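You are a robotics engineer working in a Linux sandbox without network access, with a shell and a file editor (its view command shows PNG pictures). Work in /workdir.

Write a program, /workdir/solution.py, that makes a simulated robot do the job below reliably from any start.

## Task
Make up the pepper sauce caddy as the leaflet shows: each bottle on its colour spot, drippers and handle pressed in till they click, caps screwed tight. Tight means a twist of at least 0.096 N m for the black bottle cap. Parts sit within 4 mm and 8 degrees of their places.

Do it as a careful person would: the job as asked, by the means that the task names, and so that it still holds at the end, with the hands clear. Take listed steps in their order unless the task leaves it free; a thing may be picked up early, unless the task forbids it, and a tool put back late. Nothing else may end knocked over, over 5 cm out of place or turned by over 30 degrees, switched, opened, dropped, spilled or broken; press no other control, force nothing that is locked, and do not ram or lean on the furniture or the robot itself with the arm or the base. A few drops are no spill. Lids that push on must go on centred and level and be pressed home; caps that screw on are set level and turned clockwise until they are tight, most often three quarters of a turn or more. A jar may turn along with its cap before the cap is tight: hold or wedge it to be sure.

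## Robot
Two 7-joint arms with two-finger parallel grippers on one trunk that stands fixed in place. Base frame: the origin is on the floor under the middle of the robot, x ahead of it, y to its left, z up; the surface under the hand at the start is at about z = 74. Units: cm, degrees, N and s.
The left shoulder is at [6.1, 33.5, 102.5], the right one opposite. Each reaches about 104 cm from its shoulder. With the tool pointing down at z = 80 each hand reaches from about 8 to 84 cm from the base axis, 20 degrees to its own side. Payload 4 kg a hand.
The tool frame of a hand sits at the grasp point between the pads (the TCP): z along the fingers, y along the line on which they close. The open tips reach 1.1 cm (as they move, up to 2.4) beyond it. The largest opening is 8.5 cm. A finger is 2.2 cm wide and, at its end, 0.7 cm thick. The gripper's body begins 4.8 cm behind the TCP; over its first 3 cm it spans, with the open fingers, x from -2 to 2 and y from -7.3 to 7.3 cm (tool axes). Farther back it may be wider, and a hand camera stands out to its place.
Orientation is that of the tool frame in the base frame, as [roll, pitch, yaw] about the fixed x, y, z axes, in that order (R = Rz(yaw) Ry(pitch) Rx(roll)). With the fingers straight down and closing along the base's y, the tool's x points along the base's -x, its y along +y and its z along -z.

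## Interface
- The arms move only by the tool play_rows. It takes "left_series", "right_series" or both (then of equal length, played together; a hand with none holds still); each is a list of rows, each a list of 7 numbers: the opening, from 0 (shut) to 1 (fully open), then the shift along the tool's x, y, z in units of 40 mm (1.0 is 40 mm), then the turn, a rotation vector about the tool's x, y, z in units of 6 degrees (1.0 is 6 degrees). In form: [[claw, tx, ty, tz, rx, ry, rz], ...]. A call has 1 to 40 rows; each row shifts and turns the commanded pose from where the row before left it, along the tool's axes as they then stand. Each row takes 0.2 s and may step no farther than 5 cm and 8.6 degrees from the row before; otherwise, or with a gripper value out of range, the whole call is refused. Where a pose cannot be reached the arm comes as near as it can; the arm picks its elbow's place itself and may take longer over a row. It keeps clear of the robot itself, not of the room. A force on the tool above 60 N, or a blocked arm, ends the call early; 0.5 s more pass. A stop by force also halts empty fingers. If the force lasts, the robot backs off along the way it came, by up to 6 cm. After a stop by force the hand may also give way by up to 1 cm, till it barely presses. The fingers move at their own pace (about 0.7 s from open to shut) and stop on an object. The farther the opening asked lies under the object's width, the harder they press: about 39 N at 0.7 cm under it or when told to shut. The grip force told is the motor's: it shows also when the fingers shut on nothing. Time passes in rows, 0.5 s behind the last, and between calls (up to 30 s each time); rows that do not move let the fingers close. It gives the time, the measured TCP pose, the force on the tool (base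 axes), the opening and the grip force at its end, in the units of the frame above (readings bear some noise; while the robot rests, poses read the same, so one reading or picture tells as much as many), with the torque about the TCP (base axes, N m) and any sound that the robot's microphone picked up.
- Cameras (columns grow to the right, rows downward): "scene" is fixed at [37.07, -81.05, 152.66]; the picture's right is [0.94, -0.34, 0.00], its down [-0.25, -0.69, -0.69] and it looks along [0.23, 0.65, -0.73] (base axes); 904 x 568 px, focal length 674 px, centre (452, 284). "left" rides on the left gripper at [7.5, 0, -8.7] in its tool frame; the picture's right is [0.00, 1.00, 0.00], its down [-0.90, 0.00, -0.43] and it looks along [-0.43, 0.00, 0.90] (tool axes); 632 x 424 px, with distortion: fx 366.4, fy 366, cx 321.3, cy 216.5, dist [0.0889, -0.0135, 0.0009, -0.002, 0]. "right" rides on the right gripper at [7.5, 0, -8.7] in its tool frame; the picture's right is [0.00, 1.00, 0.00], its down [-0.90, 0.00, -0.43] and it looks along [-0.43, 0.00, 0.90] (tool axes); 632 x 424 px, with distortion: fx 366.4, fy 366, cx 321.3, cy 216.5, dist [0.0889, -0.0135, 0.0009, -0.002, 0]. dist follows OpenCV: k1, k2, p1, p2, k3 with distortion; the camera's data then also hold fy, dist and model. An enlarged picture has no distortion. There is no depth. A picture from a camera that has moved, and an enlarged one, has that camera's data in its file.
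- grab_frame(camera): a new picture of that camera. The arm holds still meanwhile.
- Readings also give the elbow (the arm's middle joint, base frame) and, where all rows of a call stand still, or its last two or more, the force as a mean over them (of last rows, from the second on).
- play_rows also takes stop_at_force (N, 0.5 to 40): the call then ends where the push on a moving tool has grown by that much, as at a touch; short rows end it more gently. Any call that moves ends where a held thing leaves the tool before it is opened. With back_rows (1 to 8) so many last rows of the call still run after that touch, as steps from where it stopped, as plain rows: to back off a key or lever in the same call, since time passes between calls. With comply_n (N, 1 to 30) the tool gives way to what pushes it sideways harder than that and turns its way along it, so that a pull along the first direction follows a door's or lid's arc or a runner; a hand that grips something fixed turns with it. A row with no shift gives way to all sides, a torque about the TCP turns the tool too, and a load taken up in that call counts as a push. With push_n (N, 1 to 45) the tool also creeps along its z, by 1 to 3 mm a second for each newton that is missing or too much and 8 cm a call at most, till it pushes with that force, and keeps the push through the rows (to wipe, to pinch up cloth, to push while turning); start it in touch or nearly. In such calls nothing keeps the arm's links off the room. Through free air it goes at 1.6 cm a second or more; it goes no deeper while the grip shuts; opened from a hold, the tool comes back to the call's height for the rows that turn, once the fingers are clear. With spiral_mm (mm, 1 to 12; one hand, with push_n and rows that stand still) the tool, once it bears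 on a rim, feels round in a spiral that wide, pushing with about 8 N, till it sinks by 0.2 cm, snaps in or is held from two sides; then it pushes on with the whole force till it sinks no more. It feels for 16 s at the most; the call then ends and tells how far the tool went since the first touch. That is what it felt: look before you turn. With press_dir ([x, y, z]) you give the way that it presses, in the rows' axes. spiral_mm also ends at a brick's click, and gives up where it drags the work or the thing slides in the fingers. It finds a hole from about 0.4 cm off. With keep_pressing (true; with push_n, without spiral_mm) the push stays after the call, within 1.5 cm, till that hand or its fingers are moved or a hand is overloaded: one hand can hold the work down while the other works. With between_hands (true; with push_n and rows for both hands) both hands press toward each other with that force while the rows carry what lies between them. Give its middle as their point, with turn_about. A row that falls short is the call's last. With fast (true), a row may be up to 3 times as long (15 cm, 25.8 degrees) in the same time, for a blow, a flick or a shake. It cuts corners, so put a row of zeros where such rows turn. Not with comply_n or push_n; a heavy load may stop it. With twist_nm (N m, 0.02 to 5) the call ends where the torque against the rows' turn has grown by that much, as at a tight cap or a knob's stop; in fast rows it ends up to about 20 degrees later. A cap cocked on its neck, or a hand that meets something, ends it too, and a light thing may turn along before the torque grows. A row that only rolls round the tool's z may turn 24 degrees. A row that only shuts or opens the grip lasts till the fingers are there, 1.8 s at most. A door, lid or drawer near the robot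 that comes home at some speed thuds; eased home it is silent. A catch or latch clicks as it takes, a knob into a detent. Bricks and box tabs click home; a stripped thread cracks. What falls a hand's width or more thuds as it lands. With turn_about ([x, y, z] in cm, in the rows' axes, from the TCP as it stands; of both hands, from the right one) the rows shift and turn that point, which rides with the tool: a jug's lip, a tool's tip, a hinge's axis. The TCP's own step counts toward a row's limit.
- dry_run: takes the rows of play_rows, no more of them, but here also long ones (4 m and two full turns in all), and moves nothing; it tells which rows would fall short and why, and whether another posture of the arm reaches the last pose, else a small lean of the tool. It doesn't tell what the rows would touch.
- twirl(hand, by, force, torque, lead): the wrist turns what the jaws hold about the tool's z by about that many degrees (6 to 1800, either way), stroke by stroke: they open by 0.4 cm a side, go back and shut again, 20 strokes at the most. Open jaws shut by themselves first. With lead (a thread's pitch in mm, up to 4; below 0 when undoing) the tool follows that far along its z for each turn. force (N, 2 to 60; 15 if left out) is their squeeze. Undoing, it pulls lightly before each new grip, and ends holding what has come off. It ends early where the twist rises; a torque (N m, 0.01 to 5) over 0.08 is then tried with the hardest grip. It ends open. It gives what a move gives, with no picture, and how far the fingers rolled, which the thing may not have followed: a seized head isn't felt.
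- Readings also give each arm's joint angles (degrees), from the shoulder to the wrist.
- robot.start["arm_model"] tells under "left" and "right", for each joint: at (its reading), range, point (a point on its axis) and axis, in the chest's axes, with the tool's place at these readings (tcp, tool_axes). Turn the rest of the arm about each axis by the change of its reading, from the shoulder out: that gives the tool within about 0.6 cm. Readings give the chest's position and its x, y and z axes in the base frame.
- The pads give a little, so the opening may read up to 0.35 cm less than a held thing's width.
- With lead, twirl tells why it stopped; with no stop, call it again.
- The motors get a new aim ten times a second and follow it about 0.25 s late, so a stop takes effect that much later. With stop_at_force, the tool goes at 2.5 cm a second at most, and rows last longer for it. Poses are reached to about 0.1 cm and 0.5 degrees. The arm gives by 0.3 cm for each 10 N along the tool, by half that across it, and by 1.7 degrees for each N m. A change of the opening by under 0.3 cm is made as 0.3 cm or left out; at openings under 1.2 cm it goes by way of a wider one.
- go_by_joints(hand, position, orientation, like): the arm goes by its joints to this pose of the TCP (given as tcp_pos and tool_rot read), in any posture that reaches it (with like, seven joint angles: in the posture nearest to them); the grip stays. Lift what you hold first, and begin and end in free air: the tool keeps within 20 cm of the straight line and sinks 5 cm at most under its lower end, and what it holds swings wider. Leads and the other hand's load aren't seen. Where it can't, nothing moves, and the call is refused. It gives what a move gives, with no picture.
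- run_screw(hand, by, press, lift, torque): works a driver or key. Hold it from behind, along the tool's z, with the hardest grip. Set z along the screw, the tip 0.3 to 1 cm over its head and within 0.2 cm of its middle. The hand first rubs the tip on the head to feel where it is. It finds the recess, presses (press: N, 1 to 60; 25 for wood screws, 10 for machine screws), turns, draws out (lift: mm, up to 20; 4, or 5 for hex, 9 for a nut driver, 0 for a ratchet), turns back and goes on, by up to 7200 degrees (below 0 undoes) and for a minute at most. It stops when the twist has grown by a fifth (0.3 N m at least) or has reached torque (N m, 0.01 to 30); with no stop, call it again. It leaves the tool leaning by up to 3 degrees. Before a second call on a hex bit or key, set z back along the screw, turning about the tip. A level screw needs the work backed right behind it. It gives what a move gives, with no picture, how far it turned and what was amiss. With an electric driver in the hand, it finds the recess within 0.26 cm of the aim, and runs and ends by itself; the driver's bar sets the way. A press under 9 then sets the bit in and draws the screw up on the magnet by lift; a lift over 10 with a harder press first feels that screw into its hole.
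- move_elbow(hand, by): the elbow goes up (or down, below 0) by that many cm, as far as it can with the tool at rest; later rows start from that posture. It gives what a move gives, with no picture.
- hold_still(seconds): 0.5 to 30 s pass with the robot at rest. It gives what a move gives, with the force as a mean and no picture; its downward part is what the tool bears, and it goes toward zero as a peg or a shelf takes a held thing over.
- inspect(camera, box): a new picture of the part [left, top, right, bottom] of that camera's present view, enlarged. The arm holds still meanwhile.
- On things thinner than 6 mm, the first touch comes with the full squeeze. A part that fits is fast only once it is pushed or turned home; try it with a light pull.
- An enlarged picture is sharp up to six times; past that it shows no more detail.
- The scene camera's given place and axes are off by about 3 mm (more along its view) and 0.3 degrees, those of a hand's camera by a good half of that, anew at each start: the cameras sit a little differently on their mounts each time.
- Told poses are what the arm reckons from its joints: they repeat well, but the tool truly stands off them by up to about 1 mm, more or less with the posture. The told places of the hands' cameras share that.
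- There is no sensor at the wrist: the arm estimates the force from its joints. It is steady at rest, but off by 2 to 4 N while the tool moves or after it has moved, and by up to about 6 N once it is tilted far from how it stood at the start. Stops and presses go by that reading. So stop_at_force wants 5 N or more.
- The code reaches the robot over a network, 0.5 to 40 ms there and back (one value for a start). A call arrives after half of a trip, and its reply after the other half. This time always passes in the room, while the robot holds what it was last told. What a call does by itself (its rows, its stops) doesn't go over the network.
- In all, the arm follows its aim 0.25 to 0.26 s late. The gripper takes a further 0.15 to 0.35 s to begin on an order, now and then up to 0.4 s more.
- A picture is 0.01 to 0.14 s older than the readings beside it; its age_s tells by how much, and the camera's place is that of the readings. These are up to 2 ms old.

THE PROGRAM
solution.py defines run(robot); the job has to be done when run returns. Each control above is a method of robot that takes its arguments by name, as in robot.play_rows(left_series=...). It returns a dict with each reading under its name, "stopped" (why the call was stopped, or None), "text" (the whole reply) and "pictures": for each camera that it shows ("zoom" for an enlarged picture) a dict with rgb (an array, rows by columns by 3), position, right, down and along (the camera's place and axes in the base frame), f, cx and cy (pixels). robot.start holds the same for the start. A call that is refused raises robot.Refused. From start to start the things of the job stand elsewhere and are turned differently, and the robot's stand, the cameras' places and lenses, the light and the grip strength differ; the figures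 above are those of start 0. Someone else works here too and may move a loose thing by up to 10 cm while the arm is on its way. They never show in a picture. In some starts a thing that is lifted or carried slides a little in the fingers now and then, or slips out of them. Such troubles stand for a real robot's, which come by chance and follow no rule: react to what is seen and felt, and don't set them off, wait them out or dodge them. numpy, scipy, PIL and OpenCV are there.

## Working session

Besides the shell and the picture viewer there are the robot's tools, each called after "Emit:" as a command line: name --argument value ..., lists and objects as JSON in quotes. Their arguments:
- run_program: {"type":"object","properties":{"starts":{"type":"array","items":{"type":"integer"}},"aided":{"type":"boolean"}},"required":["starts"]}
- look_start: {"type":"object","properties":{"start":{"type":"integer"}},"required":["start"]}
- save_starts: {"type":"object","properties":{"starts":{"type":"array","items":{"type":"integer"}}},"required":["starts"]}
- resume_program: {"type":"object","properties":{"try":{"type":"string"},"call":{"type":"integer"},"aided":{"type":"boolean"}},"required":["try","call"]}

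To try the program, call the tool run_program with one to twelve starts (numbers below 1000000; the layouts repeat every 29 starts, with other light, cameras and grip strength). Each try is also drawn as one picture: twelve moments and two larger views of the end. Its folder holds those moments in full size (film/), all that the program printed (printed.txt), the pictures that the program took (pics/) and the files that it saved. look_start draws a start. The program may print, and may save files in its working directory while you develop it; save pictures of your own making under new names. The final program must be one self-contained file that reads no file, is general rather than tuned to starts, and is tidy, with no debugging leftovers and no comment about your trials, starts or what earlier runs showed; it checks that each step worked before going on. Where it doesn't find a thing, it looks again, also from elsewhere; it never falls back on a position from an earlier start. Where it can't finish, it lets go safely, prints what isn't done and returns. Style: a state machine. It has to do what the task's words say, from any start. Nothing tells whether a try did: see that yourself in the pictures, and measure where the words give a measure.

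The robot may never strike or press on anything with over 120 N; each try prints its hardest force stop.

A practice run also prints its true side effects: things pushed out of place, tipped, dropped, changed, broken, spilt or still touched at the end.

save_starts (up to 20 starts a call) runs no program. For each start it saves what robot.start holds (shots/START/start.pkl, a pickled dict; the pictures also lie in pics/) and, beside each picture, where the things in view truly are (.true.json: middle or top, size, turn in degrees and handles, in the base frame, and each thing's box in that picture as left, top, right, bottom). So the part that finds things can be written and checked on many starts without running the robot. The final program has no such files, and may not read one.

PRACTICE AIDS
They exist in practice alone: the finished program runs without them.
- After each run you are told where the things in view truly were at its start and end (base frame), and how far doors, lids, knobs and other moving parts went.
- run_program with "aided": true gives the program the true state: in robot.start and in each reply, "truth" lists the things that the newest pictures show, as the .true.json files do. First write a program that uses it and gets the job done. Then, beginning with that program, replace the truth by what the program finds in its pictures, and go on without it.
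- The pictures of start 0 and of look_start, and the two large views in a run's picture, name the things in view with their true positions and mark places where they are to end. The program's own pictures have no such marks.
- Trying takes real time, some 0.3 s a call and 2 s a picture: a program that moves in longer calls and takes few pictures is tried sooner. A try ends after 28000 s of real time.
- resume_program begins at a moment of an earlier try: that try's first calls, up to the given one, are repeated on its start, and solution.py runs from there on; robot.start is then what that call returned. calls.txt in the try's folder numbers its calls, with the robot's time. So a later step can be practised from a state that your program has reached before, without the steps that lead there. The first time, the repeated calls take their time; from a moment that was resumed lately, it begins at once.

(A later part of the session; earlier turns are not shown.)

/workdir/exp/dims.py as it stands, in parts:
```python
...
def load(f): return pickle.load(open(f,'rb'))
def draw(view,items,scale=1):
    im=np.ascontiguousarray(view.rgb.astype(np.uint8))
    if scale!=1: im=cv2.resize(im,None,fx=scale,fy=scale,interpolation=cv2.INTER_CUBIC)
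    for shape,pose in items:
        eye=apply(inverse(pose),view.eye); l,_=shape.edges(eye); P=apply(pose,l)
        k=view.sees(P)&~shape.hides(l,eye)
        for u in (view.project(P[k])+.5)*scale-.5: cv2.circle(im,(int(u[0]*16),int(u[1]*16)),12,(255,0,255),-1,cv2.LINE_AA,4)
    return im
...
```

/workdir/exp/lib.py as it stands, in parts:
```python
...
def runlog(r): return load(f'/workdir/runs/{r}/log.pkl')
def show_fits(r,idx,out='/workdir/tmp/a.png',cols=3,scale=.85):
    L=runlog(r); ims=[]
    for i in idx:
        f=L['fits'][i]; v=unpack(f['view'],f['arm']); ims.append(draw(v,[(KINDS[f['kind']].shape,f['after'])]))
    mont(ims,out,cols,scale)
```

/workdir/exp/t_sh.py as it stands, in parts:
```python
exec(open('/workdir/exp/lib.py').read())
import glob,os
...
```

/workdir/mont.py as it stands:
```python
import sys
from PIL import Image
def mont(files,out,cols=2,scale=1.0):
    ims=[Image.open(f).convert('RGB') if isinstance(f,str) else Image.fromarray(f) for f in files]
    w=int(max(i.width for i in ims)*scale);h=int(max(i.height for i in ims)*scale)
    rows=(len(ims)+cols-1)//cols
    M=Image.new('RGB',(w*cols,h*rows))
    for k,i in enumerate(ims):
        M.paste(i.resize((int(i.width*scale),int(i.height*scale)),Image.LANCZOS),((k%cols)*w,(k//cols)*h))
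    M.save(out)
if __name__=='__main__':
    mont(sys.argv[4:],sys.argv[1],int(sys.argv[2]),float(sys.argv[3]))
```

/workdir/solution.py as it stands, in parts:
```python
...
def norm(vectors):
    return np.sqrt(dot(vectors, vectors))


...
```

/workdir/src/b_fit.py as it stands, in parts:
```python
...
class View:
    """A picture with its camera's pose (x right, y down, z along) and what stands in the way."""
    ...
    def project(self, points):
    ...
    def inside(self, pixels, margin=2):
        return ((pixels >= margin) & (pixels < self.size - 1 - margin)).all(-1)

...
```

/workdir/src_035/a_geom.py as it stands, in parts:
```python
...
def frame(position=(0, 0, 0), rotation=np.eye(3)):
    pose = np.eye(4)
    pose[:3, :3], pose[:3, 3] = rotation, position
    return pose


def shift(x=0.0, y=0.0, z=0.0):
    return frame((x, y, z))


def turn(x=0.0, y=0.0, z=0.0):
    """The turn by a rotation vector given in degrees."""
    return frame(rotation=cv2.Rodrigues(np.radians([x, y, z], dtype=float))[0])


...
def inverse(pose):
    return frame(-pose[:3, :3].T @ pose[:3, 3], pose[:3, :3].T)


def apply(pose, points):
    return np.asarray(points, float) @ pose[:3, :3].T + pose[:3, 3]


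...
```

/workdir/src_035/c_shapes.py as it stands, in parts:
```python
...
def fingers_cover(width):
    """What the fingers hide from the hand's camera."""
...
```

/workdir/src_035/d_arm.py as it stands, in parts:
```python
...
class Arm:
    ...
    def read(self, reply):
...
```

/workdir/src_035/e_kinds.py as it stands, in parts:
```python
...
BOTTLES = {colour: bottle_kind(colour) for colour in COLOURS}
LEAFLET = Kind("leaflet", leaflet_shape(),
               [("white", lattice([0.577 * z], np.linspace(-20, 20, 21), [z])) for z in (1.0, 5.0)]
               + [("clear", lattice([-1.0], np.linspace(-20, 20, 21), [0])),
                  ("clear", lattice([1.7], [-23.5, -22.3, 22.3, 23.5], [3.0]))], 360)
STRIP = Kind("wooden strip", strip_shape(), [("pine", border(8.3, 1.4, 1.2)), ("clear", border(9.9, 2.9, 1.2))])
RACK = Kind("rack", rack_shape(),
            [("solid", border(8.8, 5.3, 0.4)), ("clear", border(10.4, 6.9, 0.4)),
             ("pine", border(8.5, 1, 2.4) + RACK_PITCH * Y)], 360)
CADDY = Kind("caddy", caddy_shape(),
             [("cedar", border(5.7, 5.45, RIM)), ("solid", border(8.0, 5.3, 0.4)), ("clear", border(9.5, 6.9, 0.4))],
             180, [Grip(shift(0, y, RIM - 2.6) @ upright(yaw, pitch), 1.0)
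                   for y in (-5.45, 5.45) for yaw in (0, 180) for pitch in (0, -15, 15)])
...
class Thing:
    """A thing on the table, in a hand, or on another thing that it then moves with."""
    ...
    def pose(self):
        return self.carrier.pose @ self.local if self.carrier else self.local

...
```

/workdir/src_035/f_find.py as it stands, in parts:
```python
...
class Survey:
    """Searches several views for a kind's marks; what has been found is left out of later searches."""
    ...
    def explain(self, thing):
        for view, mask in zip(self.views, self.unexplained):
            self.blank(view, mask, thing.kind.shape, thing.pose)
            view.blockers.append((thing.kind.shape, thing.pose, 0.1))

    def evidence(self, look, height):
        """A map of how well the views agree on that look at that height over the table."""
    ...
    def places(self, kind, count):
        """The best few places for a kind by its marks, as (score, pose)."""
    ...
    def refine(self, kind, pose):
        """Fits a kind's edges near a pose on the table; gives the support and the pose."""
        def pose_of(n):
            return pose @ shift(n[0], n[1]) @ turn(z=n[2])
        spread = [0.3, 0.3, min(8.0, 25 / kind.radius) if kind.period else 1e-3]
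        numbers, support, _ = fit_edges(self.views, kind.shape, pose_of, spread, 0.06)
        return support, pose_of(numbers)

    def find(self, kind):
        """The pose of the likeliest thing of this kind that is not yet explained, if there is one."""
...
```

Emit:
run_program --starts '[25,26,27,28,505,506,507,508,509,510,511,512]'

```text
start 25: the program ran to its end; ended at 890 s after 461 calls; force stops 0; side effects: none; picture: runs/035_start25/film.png
truly, at the start (base frame, cm): gift caddy middle [61.5, -2.7, 76.6], turned 88.0 degrees; long pale divider middle [67.2, 26.8, 76.6], turned -99.0 degrees; short dark divider middle [71.7, 26.0, 76.6], turned -99.0 degrees; red sauce bottle middle [50.6, 10.4, 79.6], turned 87.0 degrees; yellow sauce bottle middle [54.7, 29.4, 79.6], turned 81.0 degrees; green sauce bottle middle [86.1, 33.5, 79.6], turned 97.0 degrees; brown sauce bottle middle [70.0, 42.9, 79.6], turned -79.0 degrees; white dripper middle [74.8, -9.2, 75.0], turned -85.0 degrees; black bottle cap middle [48.6, -0.7, 75.6], turned -30.0 degrees; white dripper middle [50.4, -10.6, 75.0], turned 4.0 degrees; black bottle cap middle [58.5, -25.3, 75.6], turned -166.0 degrees; white dripper middle [79.5, -12.7, 75.0], turned -172.0 degrees; black bottle cap middle [58.0, -36.2, 75.6], turned -63.0 degrees; white dripper middle [52.8, -15.3, 75.0], turned 133.0 degrees; black bottle cap middle [41.1, -0.3, 75.6], turned -48.0 degrees; caddy handle middle [76.1, 25.3, 82.3], turned -99.0 degrees
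truly, at the end (base frame, cm): gift caddy middle [34.7, -15.0, 76.6], turned 19.0 degrees; long pale divider middle [34.7, -14.9, 77.0], turned -161.0 degrees; short dark divider middle [34.7, -14.9, 77.0], turned -71.0 degrees; red sauce bottle middle [33.1, -18.3, 80.4], turned 18.0 degrees; yellow sauce bottle middle [38.1, -16.6, 80.4], turned 18.0 degrees; green sauce bottle middle [31.3, -13.3, 80.4], turned -72.0 degrees; brown sauce bottle middle [36.3, -11.6, 80.4], turned -162.0 degrees; black bottle cap middle [31.3, -13.3, 86.0], turned -42.0 degrees; black bottle cap middle [38.1, -16.6, 86.0], turned -150.0 degrees; black bottle cap middle [33.1, -18.3, 86.0], turned 1.0 degrees; black bottle cap middle [36.3, -11.6, 86.0], turned -88.0 degrees; caddy handle middle [34.7, -15.0, 82.8], turned -161.0 degrees

start 26: the program ran to its end; ended at 872 s after 436 calls; force stops 0; side effects: none; picture: runs/035_start26/film.png
truly, at the start (base frame, cm): gift caddy middle [39.1, 1.9, 76.6], turned -58.0 degrees; long pale divider middle [61.2, 38.6, 76.6], turned -104.0 degrees; short dark divider middle [65.6, 37.5, 76.6], turned -104.0 degrees; red sauce bottle middle [66.9, 21.3, 79.6], turned 175.0 degrees; yellow sauce bottle middle [55.3, 12.4, 79.6], turned 110.0 degrees; green sauce bottle middle [74.0, 13.6, 79.6], turned -45.0 degrees; brown sauce bottle middle [43.9, 46.3, 79.6], turned 141.0 degrees; white dripper middle [64.2, -7.9, 75.0], turned -143.0 degrees; black bottle cap middle [46.7, -20.3, 75.6], turned -128.0 degrees; white dripper middle [66.1, 10.5, 75.0], turned 22.0 degrees; black bottle cap middle [50.7, -27.7, 75.6], turned -129.0 degrees; white dripper middle [75.5, 5.5, 75.0], turned -19.0 degrees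; black bottle cap middle [40.6, -32.6, 75.6], turned -96.0 degrees; white dripper middle [68.0, -19.2, 75.0], turned 7.0 degrees; black bottle cap middle [59.4, 0.5, 75.6], turned 146.0 degrees; caddy handle middle [69.9, 36.4, 82.3], turned -104.0 degrees
truly, at the end (base frame, cm): gift caddy middle [38.8, 2.1, 76.6], turned -78.0 degrees; long pale divider middle [38.8, 2.1, 77.0], turned 102.0 degrees; short dark divider middle [38.8, 2.0, 77.0], turned -168.0 degrees; red sauce bottle middle [35.7, 4.0, 80.4], turned 101.0 degrees; yellow sauce bottle middle [36.9, -1.1, 80.4], turned 101.0 degrees; green sauce bottle middle [40.8, 5.2, 80.4], turned -169.0 degrees; brown sauce bottle middle [41.9, 0.1, 80.4], turned 101.0 degrees; black bottle cap middle [36.9, -1.1, 86.0], turned -103.0 degrees; white dripper middle [41.9, 0.1, 86.2], turned -13.0 degrees; black bottle cap middle [40.8, 5.2, 86.0], turned -75.0 degrees; black bottle cap middle [35.7, 4.0, 86.0], turned -39.0 degrees; black bottle cap middle [41.9, 0.1, 86.0], turned 142.0 degrees; caddy handle middle [38.8, 2.1, 82.8], turned 102.0 degrees

start 27: the program ran to its end; ended at 891 s after 455 calls; force stops 0; side effects: none; picture: runs/035_start27/film.png
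truly, at the start (base frame, cm): gift caddy middle [48.3, 17.7, 76.6], turned -110.0 degrees; long pale divider middle [62.7, 38.3, 76.6], turned -98.0 degrees; short dark divider middle [67.2, 37.7, 76.6], turned -98.0 degrees; red sauce bottle middle [49.4, 37.4, 79.6], turned -5.0 degrees; yellow sauce bottle middle [84.2, 37.3, 79.6], turned -113.0 degrees; green sauce bottle middle [53.2, -3.9, 79.6], turned 154.0 degrees; brown sauce bottle middle [67.9, 57.3, 79.6], turned -85.0 degrees; white dripper middle [50.9, -19.2, 75.0], turned -126.0 degrees; black bottle cap middle [65.0, 9.2, 75.6], turned 177.0 degrees; white dripper middle [40.3, 2.3, 75.0], turned -155.0 degrees; black bottle cap middle [67.8, -33.4, 75.6], turned -124.0 degrees; white dripper middle [45.1, -11.0, 75.0], turned -57.0 degrees; black bottle cap middle [68.2, 3.9, 75.6], turned 57.0 degrees; white dripper middle [67.6, -10.8, 75.0], turned -2.0 degrees; black bottle cap middle [43.3, -22.9, 75.6], turned 148.0 degrees; caddy handle middle [71.6, 37.0, 82.3], turned -98.0 degrees
truly, at the end (base frame, cm): gift caddy middle [42.2, 12.2, 76.6], turned 165.0 degrees; long pale divider middle [42.1, 12.1, 77.0], turned 165.0 degrees; short dark divider middle [42.1, 12.2, 77.0], turned 75.0 degrees; red sauce bottle middle [45.4, 14.0, 80.4], turned -17.0 degrees; yellow sauce bottle middle [40.3, 15.4, 80.4], turned 164.0 degrees; green sauce bottle middle [44.0, 8.9, 80.4], turned 163.0 degrees; brown sauce bottle middle [39.0, 10.3, 80.4], turned -105.0 degrees; black bottle cap middle [44.0, 8.9, 86.0], turned 159.0 degrees; white dripper middle [44.0, 8.9, 86.2], turned -157.0 degrees; black bottle cap middle [39.0, 10.3, 86.0], turned -91.0 degrees; black bottle cap middle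 [40.3, 15.4, 86.0], turned 41.0 degrees; black bottle cap middle [45.4, 14.0, 86.0], turned 164.0 degrees; caddy handle middle [42.2, 12.2, 82.8], turned -15.0 degrees

start 28: the program ran to its end; ended at 859 s after 414 calls; force stops 0; side effects: none; picture: runs/035_start28/film.png
truly, at the start (base frame, cm): gift caddy middle [52.9, 8.3, 76.6], turned -103.0 degrees; long pale divider middle [75.3, 28.1, 76.6], turned -76.0 degrees; short dark divider middle [79.7, 29.2, 76.6], turned -76.0 degrees; red sauce bottle middle [58.4, 35.1, 79.6], turned -127.0 degrees; yellow sauce bottle middle [66.4, 22.2, 79.6], turned -41.0 degrees; green sauce bottle middle [38.6, 47.2, 79.6], turned 3.0 degrees; brown sauce bottle middle [46.2, 30.5, 79.6], turned -9.0 degrees; white dripper middle [45.2, -8.1, 75.0], turned 28.0 degrees; black bottle cap middle [54.3, -8.3, 75.6], turned 106.0 degrees; white dripper middle [47.7, -31.5, 75.0], turned 21.0 degrees; black bottle cap middle [53.4, -22.9, 75.6], turned 16.0 degrees; white dripper middle [34.7, -4.3, 75.0], turned -156.0 degrees; black bottle cap middle [39.6, -31.5, 75.6], turned -124.0 degrees; white dripper middle [73.3, -0.8, 75.0], turned 109.0 degrees; black bottle cap middle [47.4, -23.3, 75.6], turned -82.0 degrees; caddy handle middle [84.1, 30.3, 82.3], turned -76.0 degrees
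truly, at the end (base frame, cm): gift caddy middle [53.3, 8.5, 76.6], turned -115.0 degrees; long pale divider middle [53.4, 8.5, 77.0], turned -115.0 degrees; short dark divider middle [53.3, 8.4, 77.0], turned -25.0 degrees; red sauce bottle middle [52.1, 11.9, 80.4], turned 153.0 degrees; yellow sauce bottle middle [49.9, 7.2, 80.4], turned -27.0 degrees; green sauce bottle middle [56.8, 9.8, 80.4], turned -117.0 degrees; brown sauce bottle middle [54.6, 5.0, 80.4], turned -27.0 degrees; black bottle cap middle [54.6, 5.0, 86.0], turned 94.0 degrees; black bottle cap middle [56.8, 9.8, 86.0], turned 33.0 degrees; black bottle cap middle [52.1, 11.9, 86.0], turned 163.0 degrees; black bottle cap middle [49.9, 7.2, 86.0], turned -62.0 degrees; caddy handle middle [53.3, 8.5, 82.8], turned -115.0 degrees

start 505: the program ran to its end; ended at 890 s after 449 calls; force stops 0; side effects: none; picture: runs/035_start505/film.png
truly, at the start (base frame, cm): gift caddy middle [48.6, -7.2, 76.6], turned -132.0 degrees; long pale divider middle [60.6, 18.0, 76.6], turned -94.0 degrees; short dark divider middle [65.1, 17.7, 76.6], turned -94.0 degrees; red sauce bottle middle [80.3, 23.2, 79.6], turned -151.0 degrees; yellow sauce bottle middle [38.9, 40.7, 79.6], turned 104.0 degrees; green sauce bottle middle [70.0, 35.2, 79.6], turned -7.0 degrees; brown sauce bottle middle [56.5, 41.9, 79.6], turned 34.0 degrees; white dripper middle [52.6, 6.9, 75.0], turned -6.0 degrees; black bottle cap middle [52.2, -51.5, 75.6], turned 162.0 degrees; white dripper middle [54.3, -28.9, 75.0], turned -4.0 degrees; black bottle cap middle [68.2, -10.2, 75.6], turned -172.0 degrees; white dripper middle [71.4, -19.7, 75.0], turned 169.0 degrees; black bottle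 cap middle [70.3, -42.2, 75.6], turned 39.0 degrees; white dripper middle [69.2, -15.0, 75.0], turned -70.0 degrees; black bottle cap middle [44.5, -23.2, 75.6], turned -95.0 degrees; caddy handle middle [69.6, 17.4, 82.3], turned -94.0 degrees
truly, at the end (base frame, cm): gift caddy middle [48.4, -7.2, 76.6], turned -149.0 degrees; long pale divider middle [48.5, -7.2, 77.0], turned -149.0 degrees; short dark divider middle [48.4, -7.2, 77.0], turned 121.0 degrees; red sauce bottle middle [49.2, -3.6, 80.4], turned 120.0 degrees; yellow sauce bottle middle [44.9, -6.4, 80.4], turned 30.0 degrees; green sauce bottle middle [52.1, -8.1, 80.4], turned -60.0 degrees; brown sauce bottle middle [47.7, -10.9, 80.4], turned -59.0 degrees; white dripper middle [47.7, -10.9, 86.2], turned -34.0 degrees; black bottle cap middle [49.2, -3.6, 86.0], turned 177.0 degrees; black bottle cap middle [47.7, -10.9, 86.0], turned 174.0 degrees; black bottle cap middle [52.1, -8.1, 86.0], turned 55.0 degrees; black bottle cap middle [44.9, -6.4, 86.0], turned -79.0 degrees; caddy handle middle [48.4, -7.2, 82.8], turned -148.0 degrees

start 506: the program ran to its end; ended at 870 s after 440 calls; force stops 0; side effects: none; picture: runs/035_start506/film.png
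truly, at the start (base frame, cm): gift caddy middle [51.3, 6.6, 76.6], turned 123.0 degrees; long pale divider middle [59.9, 36.3, 76.6], turned -114.0 degrees; short dark divider middle [64.0, 34.5, 76.6], turned -114.0 degrees; red sauce bottle middle [75.7, 11.5, 79.6], turned 141.0 degrees; yellow sauce bottle middle [73.5, 49.9, 79.6], turned -13.0 degrees; green sauce bottle middle [78.9, 3.0, 79.6], turned 133.0 degrees; brown sauce bottle middle [44.4, 44.1, 79.6], turned -15.0 degrees; white dripper middle [82.7, -16.5, 75.0], turned 78.0 degrees; black bottle cap middle [72.5, -11.1, 75.6], turned -64.0 degrees; white dripper middle [50.2, -7.2, 75.0], turned -39.0 degrees; black bottle cap middle [60.1, -35.3, 75.6], turned -100.0 degrees; white dripper middle [58.0, -16.3, 75.0], turned 5.0 degrees; black bottle cap middle [68.1, 4.0, 75.6], turned -66.0 degrees; white dripper middle [72.9, -24.4, 75.0], turned 27.0 degrees; black bottle cap middle [36.6, -21.8, 75.6], turned -165.0 degrees; caddy handle middle [68.1, 32.7, 82.3], turned -114.0 degrees
truly, at the end (base frame, cm): gift caddy middle [52.1, 6.7, 76.6], turned 92.0 degrees; long pale divider middle [52.0, 6.7, 77.0], turned 92.0 degrees; short dark divider middle [52.0, 6.8, 77.0], turned -178.0 degrees; red sauce bottle middle [54.8, 4.2, 80.4], turned 91.0 degrees; yellow sauce bottle middle [54.6, 9.5, 80.4], turned -89.0 degrees; green sauce bottle middle [49.5, 4.1, 80.4], turned -178.0 degrees; brown sauce bottle middle [49.3, 9.2, 80.4], turned -89.0 degrees; black bottle cap middle [49.5, 4.1, 86.0], turned -77.0 degrees; black bottle cap middle [49.3, 9.2, 86.0], turned -56.0 degrees; black bottle cap middle [54.6, 9.5, 86.0], turned -80.0 degrees; black bottle cap middle [54.8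, 4.2, 86.0], turned -144.0 degrees; caddy handle middle [52.1, 6.7, 82.8], turned -88.0 degrees

start 507: the program ran to its end; ended at 954 s after 499 calls; force stops 0; side effects: none; picture: runs/035_start507/film.png
truly, at the start (base frame, cm): gift caddy middle [43.2, 5.7, 76.6], turned 9.0 degrees; long pale divider middle [55.9, 26.5, 76.6], turned -78.0 degrees; short dark divider middle [60.3, 27.5, 76.6], turned -78.0 degrees; red sauce bottle middle [41.9, 39.4, 79.6], turned -22.0 degrees; yellow sauce bottle middle [79.0, 38.6, 79.6], turned 129.0 degrees; green sauce bottle middle [43.7, 25.4, 79.6], turned -172.0 degrees; brown sauce bottle middle [45.2, 49.5, 79.6], turned -156.0 degrees; white dripper middle [75.1, -6.9, 75.0], turned -38.0 degrees; black bottle cap middle [58.1, 3.6, 75.6], turned 101.0 degrees; white dripper middle [56.9, -9.5, 75.0], turned 20.0 degrees; black bottle cap middle [65.0, -35.7, 75.6], turned 0.0 degrees; white dripper middle [65.1, -24.4, 75.0], turned -153.0 degrees; black bottle cap middle [39.7, -8.8, 75.6], turned -31.0 degrees; white dripper middle [54.3, -29.8, 75.0], turned 72.0 degrees; black bottle cap middle [48.7, -10.4, 75.6], turned 20.0 degrees; caddy handle middle [64.7, 28.4, 82.3], turned -78.0 degrees
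truly, at the end (base frame, cm): gift caddy middle [43.2, 5.7, 76.6], turned 4.0 degrees; long pale divider middle [43.2, 5.8, 77.0], turned -176.0 degrees; short dark divider middle [43.3, 5.7, 77.0], turned -86.0 degrees; red sauce bottle middle [40.9, 2.9, 80.4], turned -87.0 degrees; yellow sauce bottle middle [46.1, 3.3, 80.4], turned 4.0 degrees; green sauce bottle middle [40.4, 8.1, 80.4], turned -177.0 degrees; brown sauce bottle middle [45.6, 8.6, 80.4], turned -177.0 degrees; black bottle cap middle [45.6, 8.6, 86.0], turned 91.0 degrees; black bottle cap middle [40.9, 2.9, 86.0], turned 45.0 degrees; black bottle cap middle [46.1, 3.3, 86.0], turned -8.0 degrees; black bottle cap middle [40.4, 8.1, 86.0], turned 37.0 degrees; caddy handle middle [43.2, 5.7, 82.8], turned 4.0 degrees
Trouble: no brown bottle in sight
Trouble: the fingers closed to 2.2 cm on the cap

start 508: the program ran to its end; ended at 947 s after 491 calls; force stops 0; side effects: none; picture: runs/035_start508/film.png
truly, at the start (base frame, cm): gift caddy middle [59.3, -3.5, 76.6], turned 75.0 degrees; long pale divider middle [74.2, 23.5, 76.6], turned -115.0 degrees; short dark divider middle [78.3, 21.6, 76.6], turned -115.0 degrees; red sauce bottle middle [54.8, 33.4, 79.6], turned 167.0 degrees; yellow sauce bottle middle [45.7, 31.9, 79.6], turned 45.0 degrees; green sauce bottle middle [73.4, -11.3, 79.6], turned 101.0 degrees; brown sauce bottle middle [44.2, -0.5, 79.6], turned 50.0 degrees; white dripper middle [72.0, -29.6, 75.0], turned -85.0 degrees; black bottle cap middle [46.7, -15.5, 75.6], turned 97.0 degrees; white dripper middle [47.5, -23.0, 75.0], turned 102.0 degrees; black bottle cap middle [66.7, -21.6, 75.6], turned -160.0 degrees; white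 dripper middle [65.9, -29.5, 75.0], turned 92.0 degrees; black bottle cap middle [71.2, -34.1, 75.6], turned 105.0 degrees; white dripper middle [34.6, -15.0, 75.0], turned -139.0 degrees; black bottle cap middle [51.5, -38.4, 75.6], turned 97.0 degrees; caddy handle middle [82.3, 19.7, 82.3], turned -115.0 degrees
truly, at the end (base frame, cm): gift caddy middle [55.8, -0.1, 76.6], turned -106.0 degrees; long pale divider middle [55.8, -0.1, 77.0], turned -106.0 degrees; short dark divider middle [55.8, -0.2, 77.0], turned 164.0 degrees; red sauce bottle middle [54.1, 3.1, 80.4], turned 73.0 degrees; yellow sauce bottle middle [52.6, -1.9, 80.4], turned -16.0 degrees; green sauce bottle middle [59.0, 1.8, 80.4], turned 73.0 degrees; brown sauce bottle middle [57.7, -3.4, 80.4], turned 73.0 degrees; black bottle cap middle [59.0, 1.8, 86.0], turned 96.0 degrees; black bottle cap middle [57.7, -3.4, 86.0], turned -162.0 degrees; black bottle cap middle [52.6, -1.9, 86.0], turned 133.0 degrees; black bottle cap middle [54.1, 3.1, 86.0], turned 131.0 degrees; caddy handle middle [55.8, -0.1, 82.8], turned -106.0 degrees
Trouble: the short divider is not plain to see in the fingers

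start 509: the program ran to its end; ended at 890 s after 442 calls; force stops 0; side effects: none; picture: runs/035_start509/film.png
truly, at the start (base frame, cm): gift caddy middle [42.8, 18.0, 76.6], turned -68.0 degrees; long pale divider middle [60.5, 40.1, 76.6], turned -94.0 degrees; short dark divider middle [65.0, 39.8, 76.6], turned -94.0 degrees; red sauce bottle middle [44.5, 53.3, 79.6], turned 62.0 degrees; yellow sauce bottle middle [83.1, 34.7, 79.6], turned 172.0 degrees; green sauce bottle middle [46.7, 39.4, 79.6], turned 38.0 degrees; brown sauce bottle middle [57.9, 12.7, 79.6], turned 12.0 degrees; white dripper middle [48.9, -13.6, 75.0], turned 39.0 degrees; black bottle cap middle [39.7, 2.0, 75.6], turned 113.0 degrees; white dripper middle [67.6, -5.6, 75.0], turned 175.0 degrees; black bottle cap middle [57.7, 2.2, 75.6], turned 158.0 degrees; white dripper middle [62.9, 0.8, 75.0], turned -143.0 degrees; black bottle cap middle [57.6, -3.3, 75.6], turned -117.0 degrees; white dripper middle [30.1, 4.1, 75.0], turned 90.0 degrees; black bottle cap middle [49.5, -32.3, 75.6], turned 135.0 degrees; caddy handle middle [69.5, 39.5, 82.3], turned -94.0 degrees
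truly, at the end (base frame, cm): gift caddy middle [43.7, 18.4, 76.6], turned -92.0 degrees; long pale divider middle [43.8, 18.4, 77.0], turned 88.0 degrees; short dark divider middle [43.7, 18.4, 77.0], turned 178.0 degrees; red sauce bottle middle [41.1, 21.1, 80.4], turned -3.0 degrees; yellow sauce bottle middle [41.1, 15.9, 80.4], turned 177.0 degrees; green sauce bottle middle [46.4, 21.0, 80.4], turned -3.0 degrees; brown sauce bottle middle [46.3, 15.7, 80.4], turned -3.0 degrees; black bottle cap middle [46.4, 21.0, 86.0], turned 144.0 degrees; black bottle cap middle [46.3, 15.7, 86.0], turned 141.0 degrees; black bottle cap middle [41.1, 15.9, 86.0], turned -122.0 degrees; black bottle cap middle [41.1, 21.1, 86.0], turned -169.0 degrees; caddy handle middle [43.7, 18.4, 82.8], turned 89.0 degrees; divider rack middle [64.8, 39.8, 75.2], turned -94.0 degrees

start 510: the program ran to its end; ended at 986 s after 525 calls; force stops 0; side effects: none; picture: runs/035_start510/film.png
truly, at the start (base frame, cm): gift caddy middle [50.0, 15.0, 76.6], turned 137.0 degrees; long pale divider middle [64.4, 42.1, 76.6], turned -101.0 degrees; short dark divider middle [68.9, 41.2, 76.6], turned -101.0 degrees; red sauce bottle middle [73.0, 11.9, 79.6], turned -50.0 degrees; yellow sauce bottle middle [54.8, 41.3, 79.6], turned 28.0 degrees; green sauce bottle middle [54.7, 31.7, 79.6], turned -158.0 degrees; brown sauce bottle middle [49.5, 57.7, 79.6], turned 104.0 degrees; white dripper middle [63.5, 2.6, 75.0], turned -116.0 degrees; black bottle cap middle [36.9, -16.5, 75.6], turned -75.0 degrees; white dripper middle [72.2, -5.0, 75.0], turned 137.0 degrees; black bottle cap middle [38.3, -1.9, 75.6], turned -176.0 degrees; white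 dripper middle [46.9, -31.5, 75.0], turned 157.0 degrees; black bottle cap middle [52.3, -15.0, 75.6], turned -14.0 degrees; white dripper middle [69.1, -11.5, 75.0], turned 175.0 degrees; black bottle cap middle [46.7, -15.1, 75.6], turned -48.0 degrees; caddy handle middle [73.3, 40.4, 82.3], turned -101.0 degrees
truly, at the end (base frame, cm): gift caddy middle [46.3, 7.9, 76.6], turned 93.0 degrees; long pale divider middle [46.2, 7.9, 77.0], turned -87.0 degrees; short dark divider middle [46.3, 8.0, 77.0], turned -177.0 degrees; red sauce bottle middle [48.9, 5.4, 80.4], turned -88.0 degrees; yellow sauce bottle middle [48.7, 10.7, 80.4], turned -89.0 degrees; green sauce bottle middle [43.8, 5.0, 80.4], turned -178.0 degrees; brown sauce bottle middle [43.5, 10.4, 80.4], turned 2.0 degrees; black bottle cap middle [48.9, 5.4, 86.0], turned -59.0 degrees; black bottle cap middle [43.5, 10.4, 86.0], turned 143.0 degrees; black bottle cap middle [43.8, 5.0, 86.0], turned -12.0 degrees; black bottle cap middle [48.7, 10.7, 86.0], turned -30.0 degrees; caddy handle middle [46.3, 7.9, 82.8], turned 93.0 degrees
Trouble: the short divider does not go in

start 511: the program ran to its end; ended at 925 s after 467 calls; force stops 0; side effects: none; picture: runs/035_start511/film.png
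truly, at the start (base frame, cm): gift caddy middle [59.1, 7.6, 76.6], turned -94.0 degrees; long pale divider middle [62.3, 35.0, 76.6], turned -96.0 degrees; short dark divider middle [66.7, 34.5, 76.6], turned -96.0 degrees; red sauce bottle middle [70.1, 17.1, 79.6], turned -68.0 degrees; yellow sauce bottle middle [77.8, 45.1, 79.6], turned -168.0 degrees; green sauce bottle middle [39.4, 9.9, 79.6], turned -8.0 degrees; brown sauce bottle middle [45.4, 57.3, 79.6], turned 116.0 degrees; white dripper middle [58.1, 21.3, 75.0], turned 42.0 degrees; black bottle cap middle [48.5, 6.1, 75.6], turned -62.0 degrees; white dripper middle [69.7, -14.0, 75.0], turned -118.0 degrees; black bottle cap middle [68.8, -23.4, 75.6], turned 154.0 degrees; white dripper middle [43.1, -1.5, 75.0], turned -121.0 degrees; black bottle cap middle [67.5, -31.5, 75.6], turned 78.0 degrees; white dripper middle [34.7, -1.5, 75.0], turned 75.0 degrees; black bottle cap middle [74.2, 5.4, 75.6], turned -51.0 degrees; caddy handle middle [71.2, 34.0, 82.3], turned -96.0 degrees
truly, at the end (base frame, cm): gift caddy middle [39.6, -12.4, 76.6], turned 142.0 degrees; long pale divider middle [39.5, -12.4, 77.0], turned 142.0 degrees; short dark divider middle [39.5, -12.3, 77.0], turned 52.0 degrees; red sauce bottle middle [43.3, -11.9, 80.4], turned -130.0 degrees; yellow sauce bottle middle [39.1, -8.8, 80.4], turned 51.0 degrees; green sauce bottle middle [40.0, -16.0, 80.4], turned -39.0 degrees; brown sauce bottle middle [36.0, -12.8, 80.4], turned -38.0 degrees; white dripper middle [39.1, -8.8, 86.2], turned -57.0 degrees; black bottle cap middle [36.0, -12.8, 86.0], turned -111.0 degrees; black bottle cap middle [40.0, -16.0, 86.0], turned 133.0 degrees; white dripper middle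 [40.0, -16.0, 86.2], turned -175.0 degrees; black bottle cap middle [39.1, -8.8, 86.0], turned 113.0 degrees; black bottle cap middle [43.3, -11.9, 86.0], turned -106.0 degrees; caddy handle middle [39.6, -12.4, 82.8], turned -38.0 degrees

start 512: the program ran to its end; ended at 931 s after 474 calls; force stops 0; side effects: none; picture: runs/035_start512/film.png
truly, at the start (base frame, cm): gift caddy middle [66.0, -8.0, 76.6], turned 84.0 degrees; long pale divider middle [63.4, 16.5, 76.6], turned -122.0 degrees; short dark divider middle [67.3, 14.1, 76.6], turned -122.0 degrees; red sauce bottle middle [43.7, -11.1, 79.6], turned -116.0 degrees; yellow sauce bottle middle [51.6, 34.9, 79.6], turned 132.0 degrees; green sauce bottle middle [83.3, 22.4, 79.6], turned 114.0 degrees; brown sauce bottle middle [43.9, 13.0, 79.6], turned -4.0 degrees; white dripper middle [50.0, -17.6, 75.0], turned -10.0 degrees; black bottle cap middle [78.2, -23.2, 75.6], turned 114.0 degrees; white dripper middle [47.7, -24.4, 75.0], turned -175.0 degrees; black bottle cap middle [68.0, -21.7, 75.6], turned 98.0 degrees; white dripper middle [73.4, -21.7, 75.0], turned -29.0 degrees; black bottle cap middle [77.6, -34.7, 75.6], turned 39.0 degrees; white dripper middle [70.8, -55.9, 75.0], turned -154.0 degrees; black bottle cap middle [62.4, -23.9, 75.6], turned -138.0 degrees; caddy handle middle [71.1, 11.8, 82.3], turned -122.0 degrees
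truly, at the end (base frame, cm): gift caddy middle [52.2, 0.0, 76.6], turned 113.0 degrees; long pale divider middle [52.1, 0.0, 77.0], turned -67.0 degrees; short dark divider middle [52.1, 0.1, 77.0], turned -157.0 degrees; red sauce bottle middle [55.6, -1.4, 80.4], turned -69.0 degrees; yellow sauce bottle middle [53.5, 3.5, 80.4], turned 111.0 degrees; green sauce bottle middle [50.7, -3.5, 80.4], turned 21.0 degrees; brown sauce bottle middle [48.7, 1.4, 80.4], turned 22.0 degrees; black bottle cap middle [53.5, 3.5, 86.0], turned 121.0 degrees; black bottle cap middle [48.7, 1.4, 86.0], turned 115.0 degrees; black bottle cap middle [55.6, -1.4, 86.0], turned 76.0 degrees; black bottle cap middle [50.7, -3.5, 86.0], turned -116.0 degrees; caddy handle middle [52.2, 0.0, 82.8], turned -68.0 degrees; dripper rack middle [65.0, -37.0, 74.6], turned -90.0 degrees
Trouble: the cap is not where it was
```

```bash
cd /workdir; md5sum solution.py; ls runs/035_start25; cat runs/035_start5{07,08,10,12}/printed.txt; cat > tmp/meas.py <<'E'
import numpy as np
# caddy (x,y,yaw), long, short, red, yellow, green, brown, handle as told after the run
R={25:[(34.7,-15,19),(34.7,-14.9,-161),(34.7,-14.9,-71),(33.1,-18.3,18),(38.1,-16.6,18),(31.3,-13.3,-72),(36.3,-11.6,-162),(34.7,-15,-161)],
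26:[(38.8,2.1,-78),(38.8,2.1,102),(38.8,2,-168),(35.7,4,101),(36.9,-1.1,101),(40.8,5.2,-169),(41.9,.1,101),(38.8,2.1,102)],
27:[(42.2,12.2,165),(42.1,12.1,165),(42.1,12.2,75),(45.4,14,-17),(40.3,15.4,164),(44,8.9,163),(39,10.3,-105),(42.2,12.2,-15)],
28:[(53.3,8.5,-115),(53.4,8.5,-115),(53.3,8.4,-25),(52.1,11.9,153),(49.9,7.2,-27),(56.8,9.8,-117),(54.6,5,-27),(53.3,8.5,-115)],
505:[(48.4,-7.2,-149),(48.5,-7.2,-149),(48.4,-7.2,121),(49.2,-3.6,120),(44.9,-6.4,30),(52.1,-8.1,-60),(47.7,-10.9,-59),(48.4,-7.2,-148)],
506:[(52.1,6.7,92),(52,6.7,92),(52,6.8,-178),(54.8,4.2,91),(54.6,9.5,-89),(49.5,4.1,-178),(49.3,9.2,-89),(52.1,6.7,-88)],
507:[(43.2,5.7,4),(43.2,5.8,-176),(43.3,5.7,-86),(40.9,2.9,-87),(46.1,3.3,4),(40.4,8.1,-177),(45.6,8.6,-177),(43.2,5.7,4)],
508:[(55.8,-.1,-106),(55.8,-.1,-106),(55.8,-.2,164),(54.1,3.1,73),(52.6,-1.9,-16),(59,1.8,73),(57.7,-3.4,73),(55.8,-.1,-106)],
509:[(43.7,18.4,-92),(43.8,18.4,88),(43.7,18.4,178),(41.1,21.1,-3),(41.1,15.9,177),(46.4,21,-3),(46.3,15.7,-3),(43.7,18.4,89)],
510:[(46.3,7.9,93),(46.2,7.9,-87),(46.3,8,-177),(48.9,5.4,-88),(48.7,10.7,-89),(43.8,5,-178),(43.5,10.4,2),(46.3,7.9,93)],
511:[(39.6,-12.4,142),(39.5,-12.4,142),(39.5,-12.3,52),(43.3,-11.9,-130),(39.1,-8.8,51),(40,-16,-39),(36,-12.8,-38),(39.6,-12.4,-38)],
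512:[(52.2,0,113),(52.1,0,-67),(52.1,.1,-157),(55.6,-1.4,-69),(53.5,3.5,111),(50.7,-3.5,21),(48.7,1.4,22),(52.2,0,-68)]}
for s,r in R.items():
    c=np.array(r[0]); a=np.radians(c[2]); M=np.array([[np.cos(a),np.sin(a)],[-np.sin(a),np.cos(a)]])
    L=(np.array(r)[1:,:2]-c[:2])@M.T; sg=np.sign(L[2:6]); T=np.zeros_like(L); T[2:6]=2.7*sg
    yaw=(np.array(r)[1:,2]-c[2]+45)%90-45
    print(s,'worst mm %.1f'%(10*np.linalg.norm(L-T,axis=1).max()),'worst deg',abs(yaw).max(),'cells R,Y,G,B',sg.astype(int).tolist())
E
python3 tmp/meas.py
```

```text
38c8ad4e60690c8f47977e72862c11e6  solution.py
calls.txt
film
film.png
pics
printed.txt
solution.py
Trouble: no brown bottle in sight
Trouble: the fingers closed to 2.2 cm on the cap
Trouble: the short divider is not plain to see in the fingers
Trouble: the short divider does not go in
Trouble: the cap is not where it was
25 worst mm 1.5 worst deg 1.0 cells R,Y,G,B [[-1, -1], [1, -1], [-1, 1], [1, 1]]
26 worst mm 2.1 worst deg 1.0 cells R,Y,G,B [[-1, -1], [1, -1], [-1, 1], [1, 1]]
27 worst mm 1.5 worst deg 2.0 cells R,Y,G,B [[-1, -1], [1, -1], [-1, 1], [1, 1]]
28 worst mm 2.2 worst deg 2.0 cells R,Y,G,B [[-1, -1], [1, -1], [-1, 1], [1, 1]]
505 worst mm 2.4 worst deg 1.0 cells R,Y,G,B [[-1, -1], [1, -1], [-1, 1], [1, 1]]
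506 worst mm 1.9 worst deg 1.0 cells R,Y,G,B [[-1, -1], [1, -1], [-1, 1], [1, 1]]
507 worst mm 2.2 worst deg 1.0 cells R,Y,G,B [[-1, -1], [1, -1], [-1, 1], [1, 1]]
508 worst mm 2.1 worst deg 1.0 cells R,Y,G,B [[-1, -1], [1, -1], [-1, 1], [1, 1]]
509 worst mm 2.2 worst deg 1.0 cells R,Y,G,B [[-1, -1], [1, -1], [-1, 1], [1, 1]]
510 worst mm 2.4 worst deg 2.0 cells R,Y,G,B [[-1, -1], [1, -1], [-1, 1], [1, 1]]
511 worst mm 2.0 worst deg 2.0 cells R,Y,G,B [[-1, -1], [1, -1], [-1, 1], [1, 1]]
512 worst mm 1.4 worst deg 2.0 cells R,Y,G,B [[-1, -1], [1, -1], [-1, 1], [1, 1]]
```

View /workdir/runs/035_start510/film.png

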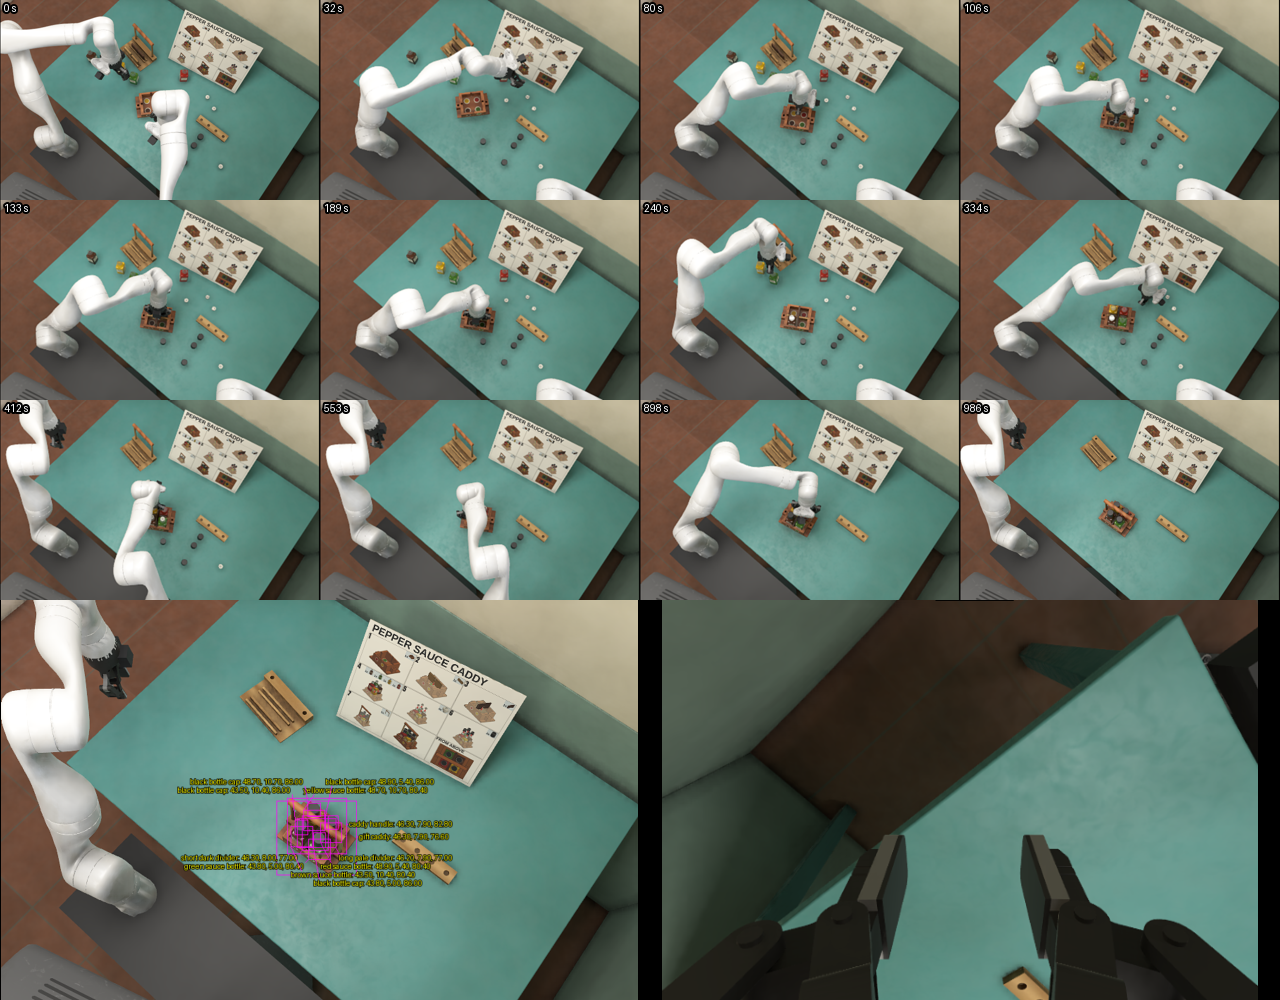

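```bash
cd /workdir; head -5 runs/035_start507/calls.txt | cut -c1-250; grep -c snap runs/035_start*/calls.txt; ls runs/035_start507/pics | head -40 | tr '\n' ' '; python3 -c "
import json;print(json.load(open('runs/035_start507/pics/'+sorted(__import__('os').listdir('runs/035_start507/pics'))[6].replace('.png','.json'))))"; grep -h -i "tighten" runs/034_start40[6-9]/log.txt | cut -c1-170 | head -16
```

```text
1 0.4 s dry_run
2 3.1 s play_rows
3 3.1 s grab_frame
4 3.2 s dry_run
5 8.7 s play_rows
runs/035_start25/calls.txt:0
runs/035_start26/calls.txt:0
runs/035_start27/calls.txt:0
runs/035_start28/calls.txt:0
runs/035_start505/calls.txt:0
runs/035_start506/calls.txt:0
runs/035_start507/calls.txt:0
runs/035_start508/calls.txt:0
runs/035_start509/calls.txt:0
runs/035_start510/calls.txt:0
runs/035_start511/calls.txt:0
runs/035_start512/calls.txt:0
000_left.json 000_left.png 000_right.json 000_right.png 000_scene.json 000_scene.png 003_right.json 003_right.png 007_right.json 007_right.png 010_right.json 010_right.png 014_right.json 014_right.png 021_left.json 021_left.png 024_left.json 024_left.png 028_left.json 028_left.png 031_left.json 031_left.png 035_left.json 035_left.png 038_left.json 038_left.png 046_right.json 046_right.png 050_right.json 050_right.png 053_right.json 053_right.png 057_right.json 057_right.png 064_left.json 064_left.png 067_left.json 067_left.png 071_left.json 071_left.png {'position': [42.18, -16.7, 117.34], 'right': [0.6429, 0.7659, 0.0007], 'down': [0.692, -0.5814, 0.428], 'along': [0.3282, -0.2747, -0.9038], 'f': 366.4, 'cx': 321.3, 'cy': 216.5, 'fy': 366.0, 'dist': [0.0889, -0.0135, 0.0009, -0.002, 0], 'model': 'radial', 'age_s': 0.025}
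[331 540s] tighten caddy 180.0 bottle-caddy -1.0 cap-bottle 61.0 z 86.0 tz [-0.01, 0.05, 0.07, 0.27, 0.33, 0.16, -0.04]
[360 644s] tighten caddy 176.0 bottle-caddy -1.0 cap-bottle 176.0 z 86.0 tz [-0.08, 0.16, 0.18, 0.13, 0.5, 0.35, 0.13]
[389 743s] tighten caddy 169.0 bottle-caddy -2.0 cap-bottle 34.0 z 86.0 tz [-0.02, 0.21, 0.33, 0.31, 0.4, 0.38, 0.02]
[422 855s] tighten caddy 160.0 bottle-caddy -2.0 cap-bottle -150.0 z 86.0 tz [0.15, 0.17, 0.25, 0.48, 0.58, 0.53, 0.06]
[313 518s] tighten caddy 176.0 bottle-caddy -2.0 cap-bottle 7.0 z 86.0 tz [0.08, 0.14, 0.3, 0.23, 0.51, 0.45, -0.04]
[349 631s] tighten caddy 173.0 bottle-caddy -2.0 cap-bottle -78.0 z 86.0 tz [0.17, 0.34, 0.16, 0.32, 0.4, 0.33, 0.22, 0.33, 0.47, -0.06]
[383 738s] tighten caddy 165.0 bottle-caddy -2.0 cap-bottle -31.0 z 86.0 tz [0.07, 0.09, 0.16, 0.21, 0.43, 0.3, 0.48, 0.14]
[419 843s] tighten caddy 156.0 bottle-caddy -2.0 cap-bottle -69.0 z 86.0 tz [0.22, 0.24, 0.25, 0.33, 0.28, 0.36, 0.45, 0.27, 0.43, -0.03]
[301 488s] tighten caddy 144.0 bottle-caddy -1.0 cap-bottle 40.0 z 86.0 tz [0.2, 0.15, 0.3, 0.56, 0.65, 0.63, 0.17]
[341 596s] tighten caddy 139.0 bottle-caddy -1.0 cap-bottle -7.0 z 86.0 tz [0.2, 0.37, 0.45, 0.29, 0.55, 0.7, 0.14]
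[376 699s] tighten caddy 137.0 bottle-caddy -1.0 cap-bottle 82.0 z 86.0 tz [0.19, 0.25, 0.31, 0.31, 0.43, 0.42, 0.52, 0.66, 0.27]
[410 801s] tighten caddy 134.0 bottle-caddy -2.0 cap-bottle 86.0 z 86.0 tz [0.13, 0.31, 0.35, 0.34, 0.32, 0.82, 0.61, 0.12]
[317 500s] tighten caddy 171.0 bottle-caddy -1.0 cap-bottle -46.0 z 86.0 tz [-0.42, -0.15, -0.07, 0.23, 0.08, 0.2, -0.29]
[353 614s] tighten caddy 165.0 bottle-caddy -1.0 cap-bottle 140.0 z 86.0 tz [-0.2, -0.16, -0.04, 0.04, 0.04, -0.12, 0.3, 0.14, -0.24]
[382 714s] tighten caddy 159.0 bottle-caddy -1.0 cap-bottle 166.0 z 86.0 tz [-0.1, -0.22, -0.1, -0.03, 0.28, 0.18, -0.38]
[415 825s] tighten caddy 157.0 bottle-caddy -1.0 cap-bottle 172.0 z 86.0 tz [-0.31, -0.04, 0.01, -0.04, 0.07, 0.27, -0.21]
```

```bash
cd /workdir; cat > exp/t_507.py <<'E'
exec(open('/workdir/exp/lib.py').read())
d='/workdir/runs/035_start507/pics/'
names=['000_right','000_left','003_right','007_right','010_right','014_right','021_left','024_left','028_left','031_left','035_left','038_left']
vs=[]
for n in names:
    p=json.load(open(d+n+'.json')); p['rgb']=np.array(Image.open(d+n+'.png').convert('RGB')); v=View(p)
    cam=frame((7.5,0,-8.7),np.array([[0,1,0],[-.9,0,-.43],[-.43,0,.9]]).T)
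    v.blockers.append((fingers_cover(8.5),v.pose@inverse(cam),.15)); vs.append(v)
sv=Survey(vs)
for k in [LEAFLET, CADDY, RACK, STRIP, *list(BOTTLES.values())[::-1]]:
    print(k.name,[(round(s,2),p[:2,3].round(1).tolist(),round(sv.refine(k,p)[0],2)) for s,p in sv.places(k,3)])
    p=sv.find(k)
    if p is not None: sv.explain(Thing(k,p))
P=shift(45.2,49.5,74)@turn(z=-156); ims=[]
for n,v in zip(names,sv.views):
    if v.inside(v.project(P[:3,3]+5*Z),-10): ims.append(draw(v,[(BOTTLES['brown'].shape,P)])); print(n)
print([ (l,float(v.mean().round(2))) for l,pts in BOTTLES['brown'].marks for v in [sv.evidence(l,pts[0,2])[tuple(np.rint((apply(P,pts)[:,:2]-(24,-64))/.4).astype(int).T)]]])
mont(ims,'/workdir/tmp/a.png',3,.8)
E
python3 exp/t_507.py
```

```text
leaflet [(0.45, [85.2, 3.2], 0.71), (0.18, [85.6, -0.8], 0.56), (0.14, [86.0, 7.2], 0.17)]
caddy [(0.66, [43.2, 5.6], 0.61), (0.18, [47.2, 6.4], 0.22), (0.17, [39.2, 5.2], 0.24)]
rack [(0.56, [60.8, 27.6], 0.41), (0.26, [64.4, -22.0], 0.12), (0.23, [61.6, 23.6], 0.26)]
wooden strip [(0.9, [60.0, -22.0], 0.73), (0.45, [60.0, -26.4], 0.47), (0.44, [60.0, -17.6], 0.51)]
red bottle [(0.29, [42.0, 39.6], 0.5), (0.01, [41.6, 36.4], 0.2), (0.01, [45.2, 49.2], 0.51)]
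yellow bottle [(0.47, [79.2, 38.4], 0.55), (0.04, [76.4, 36.8], 0.29), (0.01, [77.6, 41.2], 0.14)]
green bottle [(0.25, [44.0, 25.2], 0.47), (0.01, [43.6, 28.4], 0.27), (0.0, [40.8, 25.6], 0.15)]
brown bottle [(0.18, [45.2, 49.6], 0.51), (0.16, [55.2, -61.6], 0.2), (0.13, [58.8, -61.6], 0.17)]
000_left
021_left
038_left
[('solid', 0.6100000143051147), ('solid', 0.9700000286102295), ('clear', 1.0), ('brown', 0.28999999165534973)]
```

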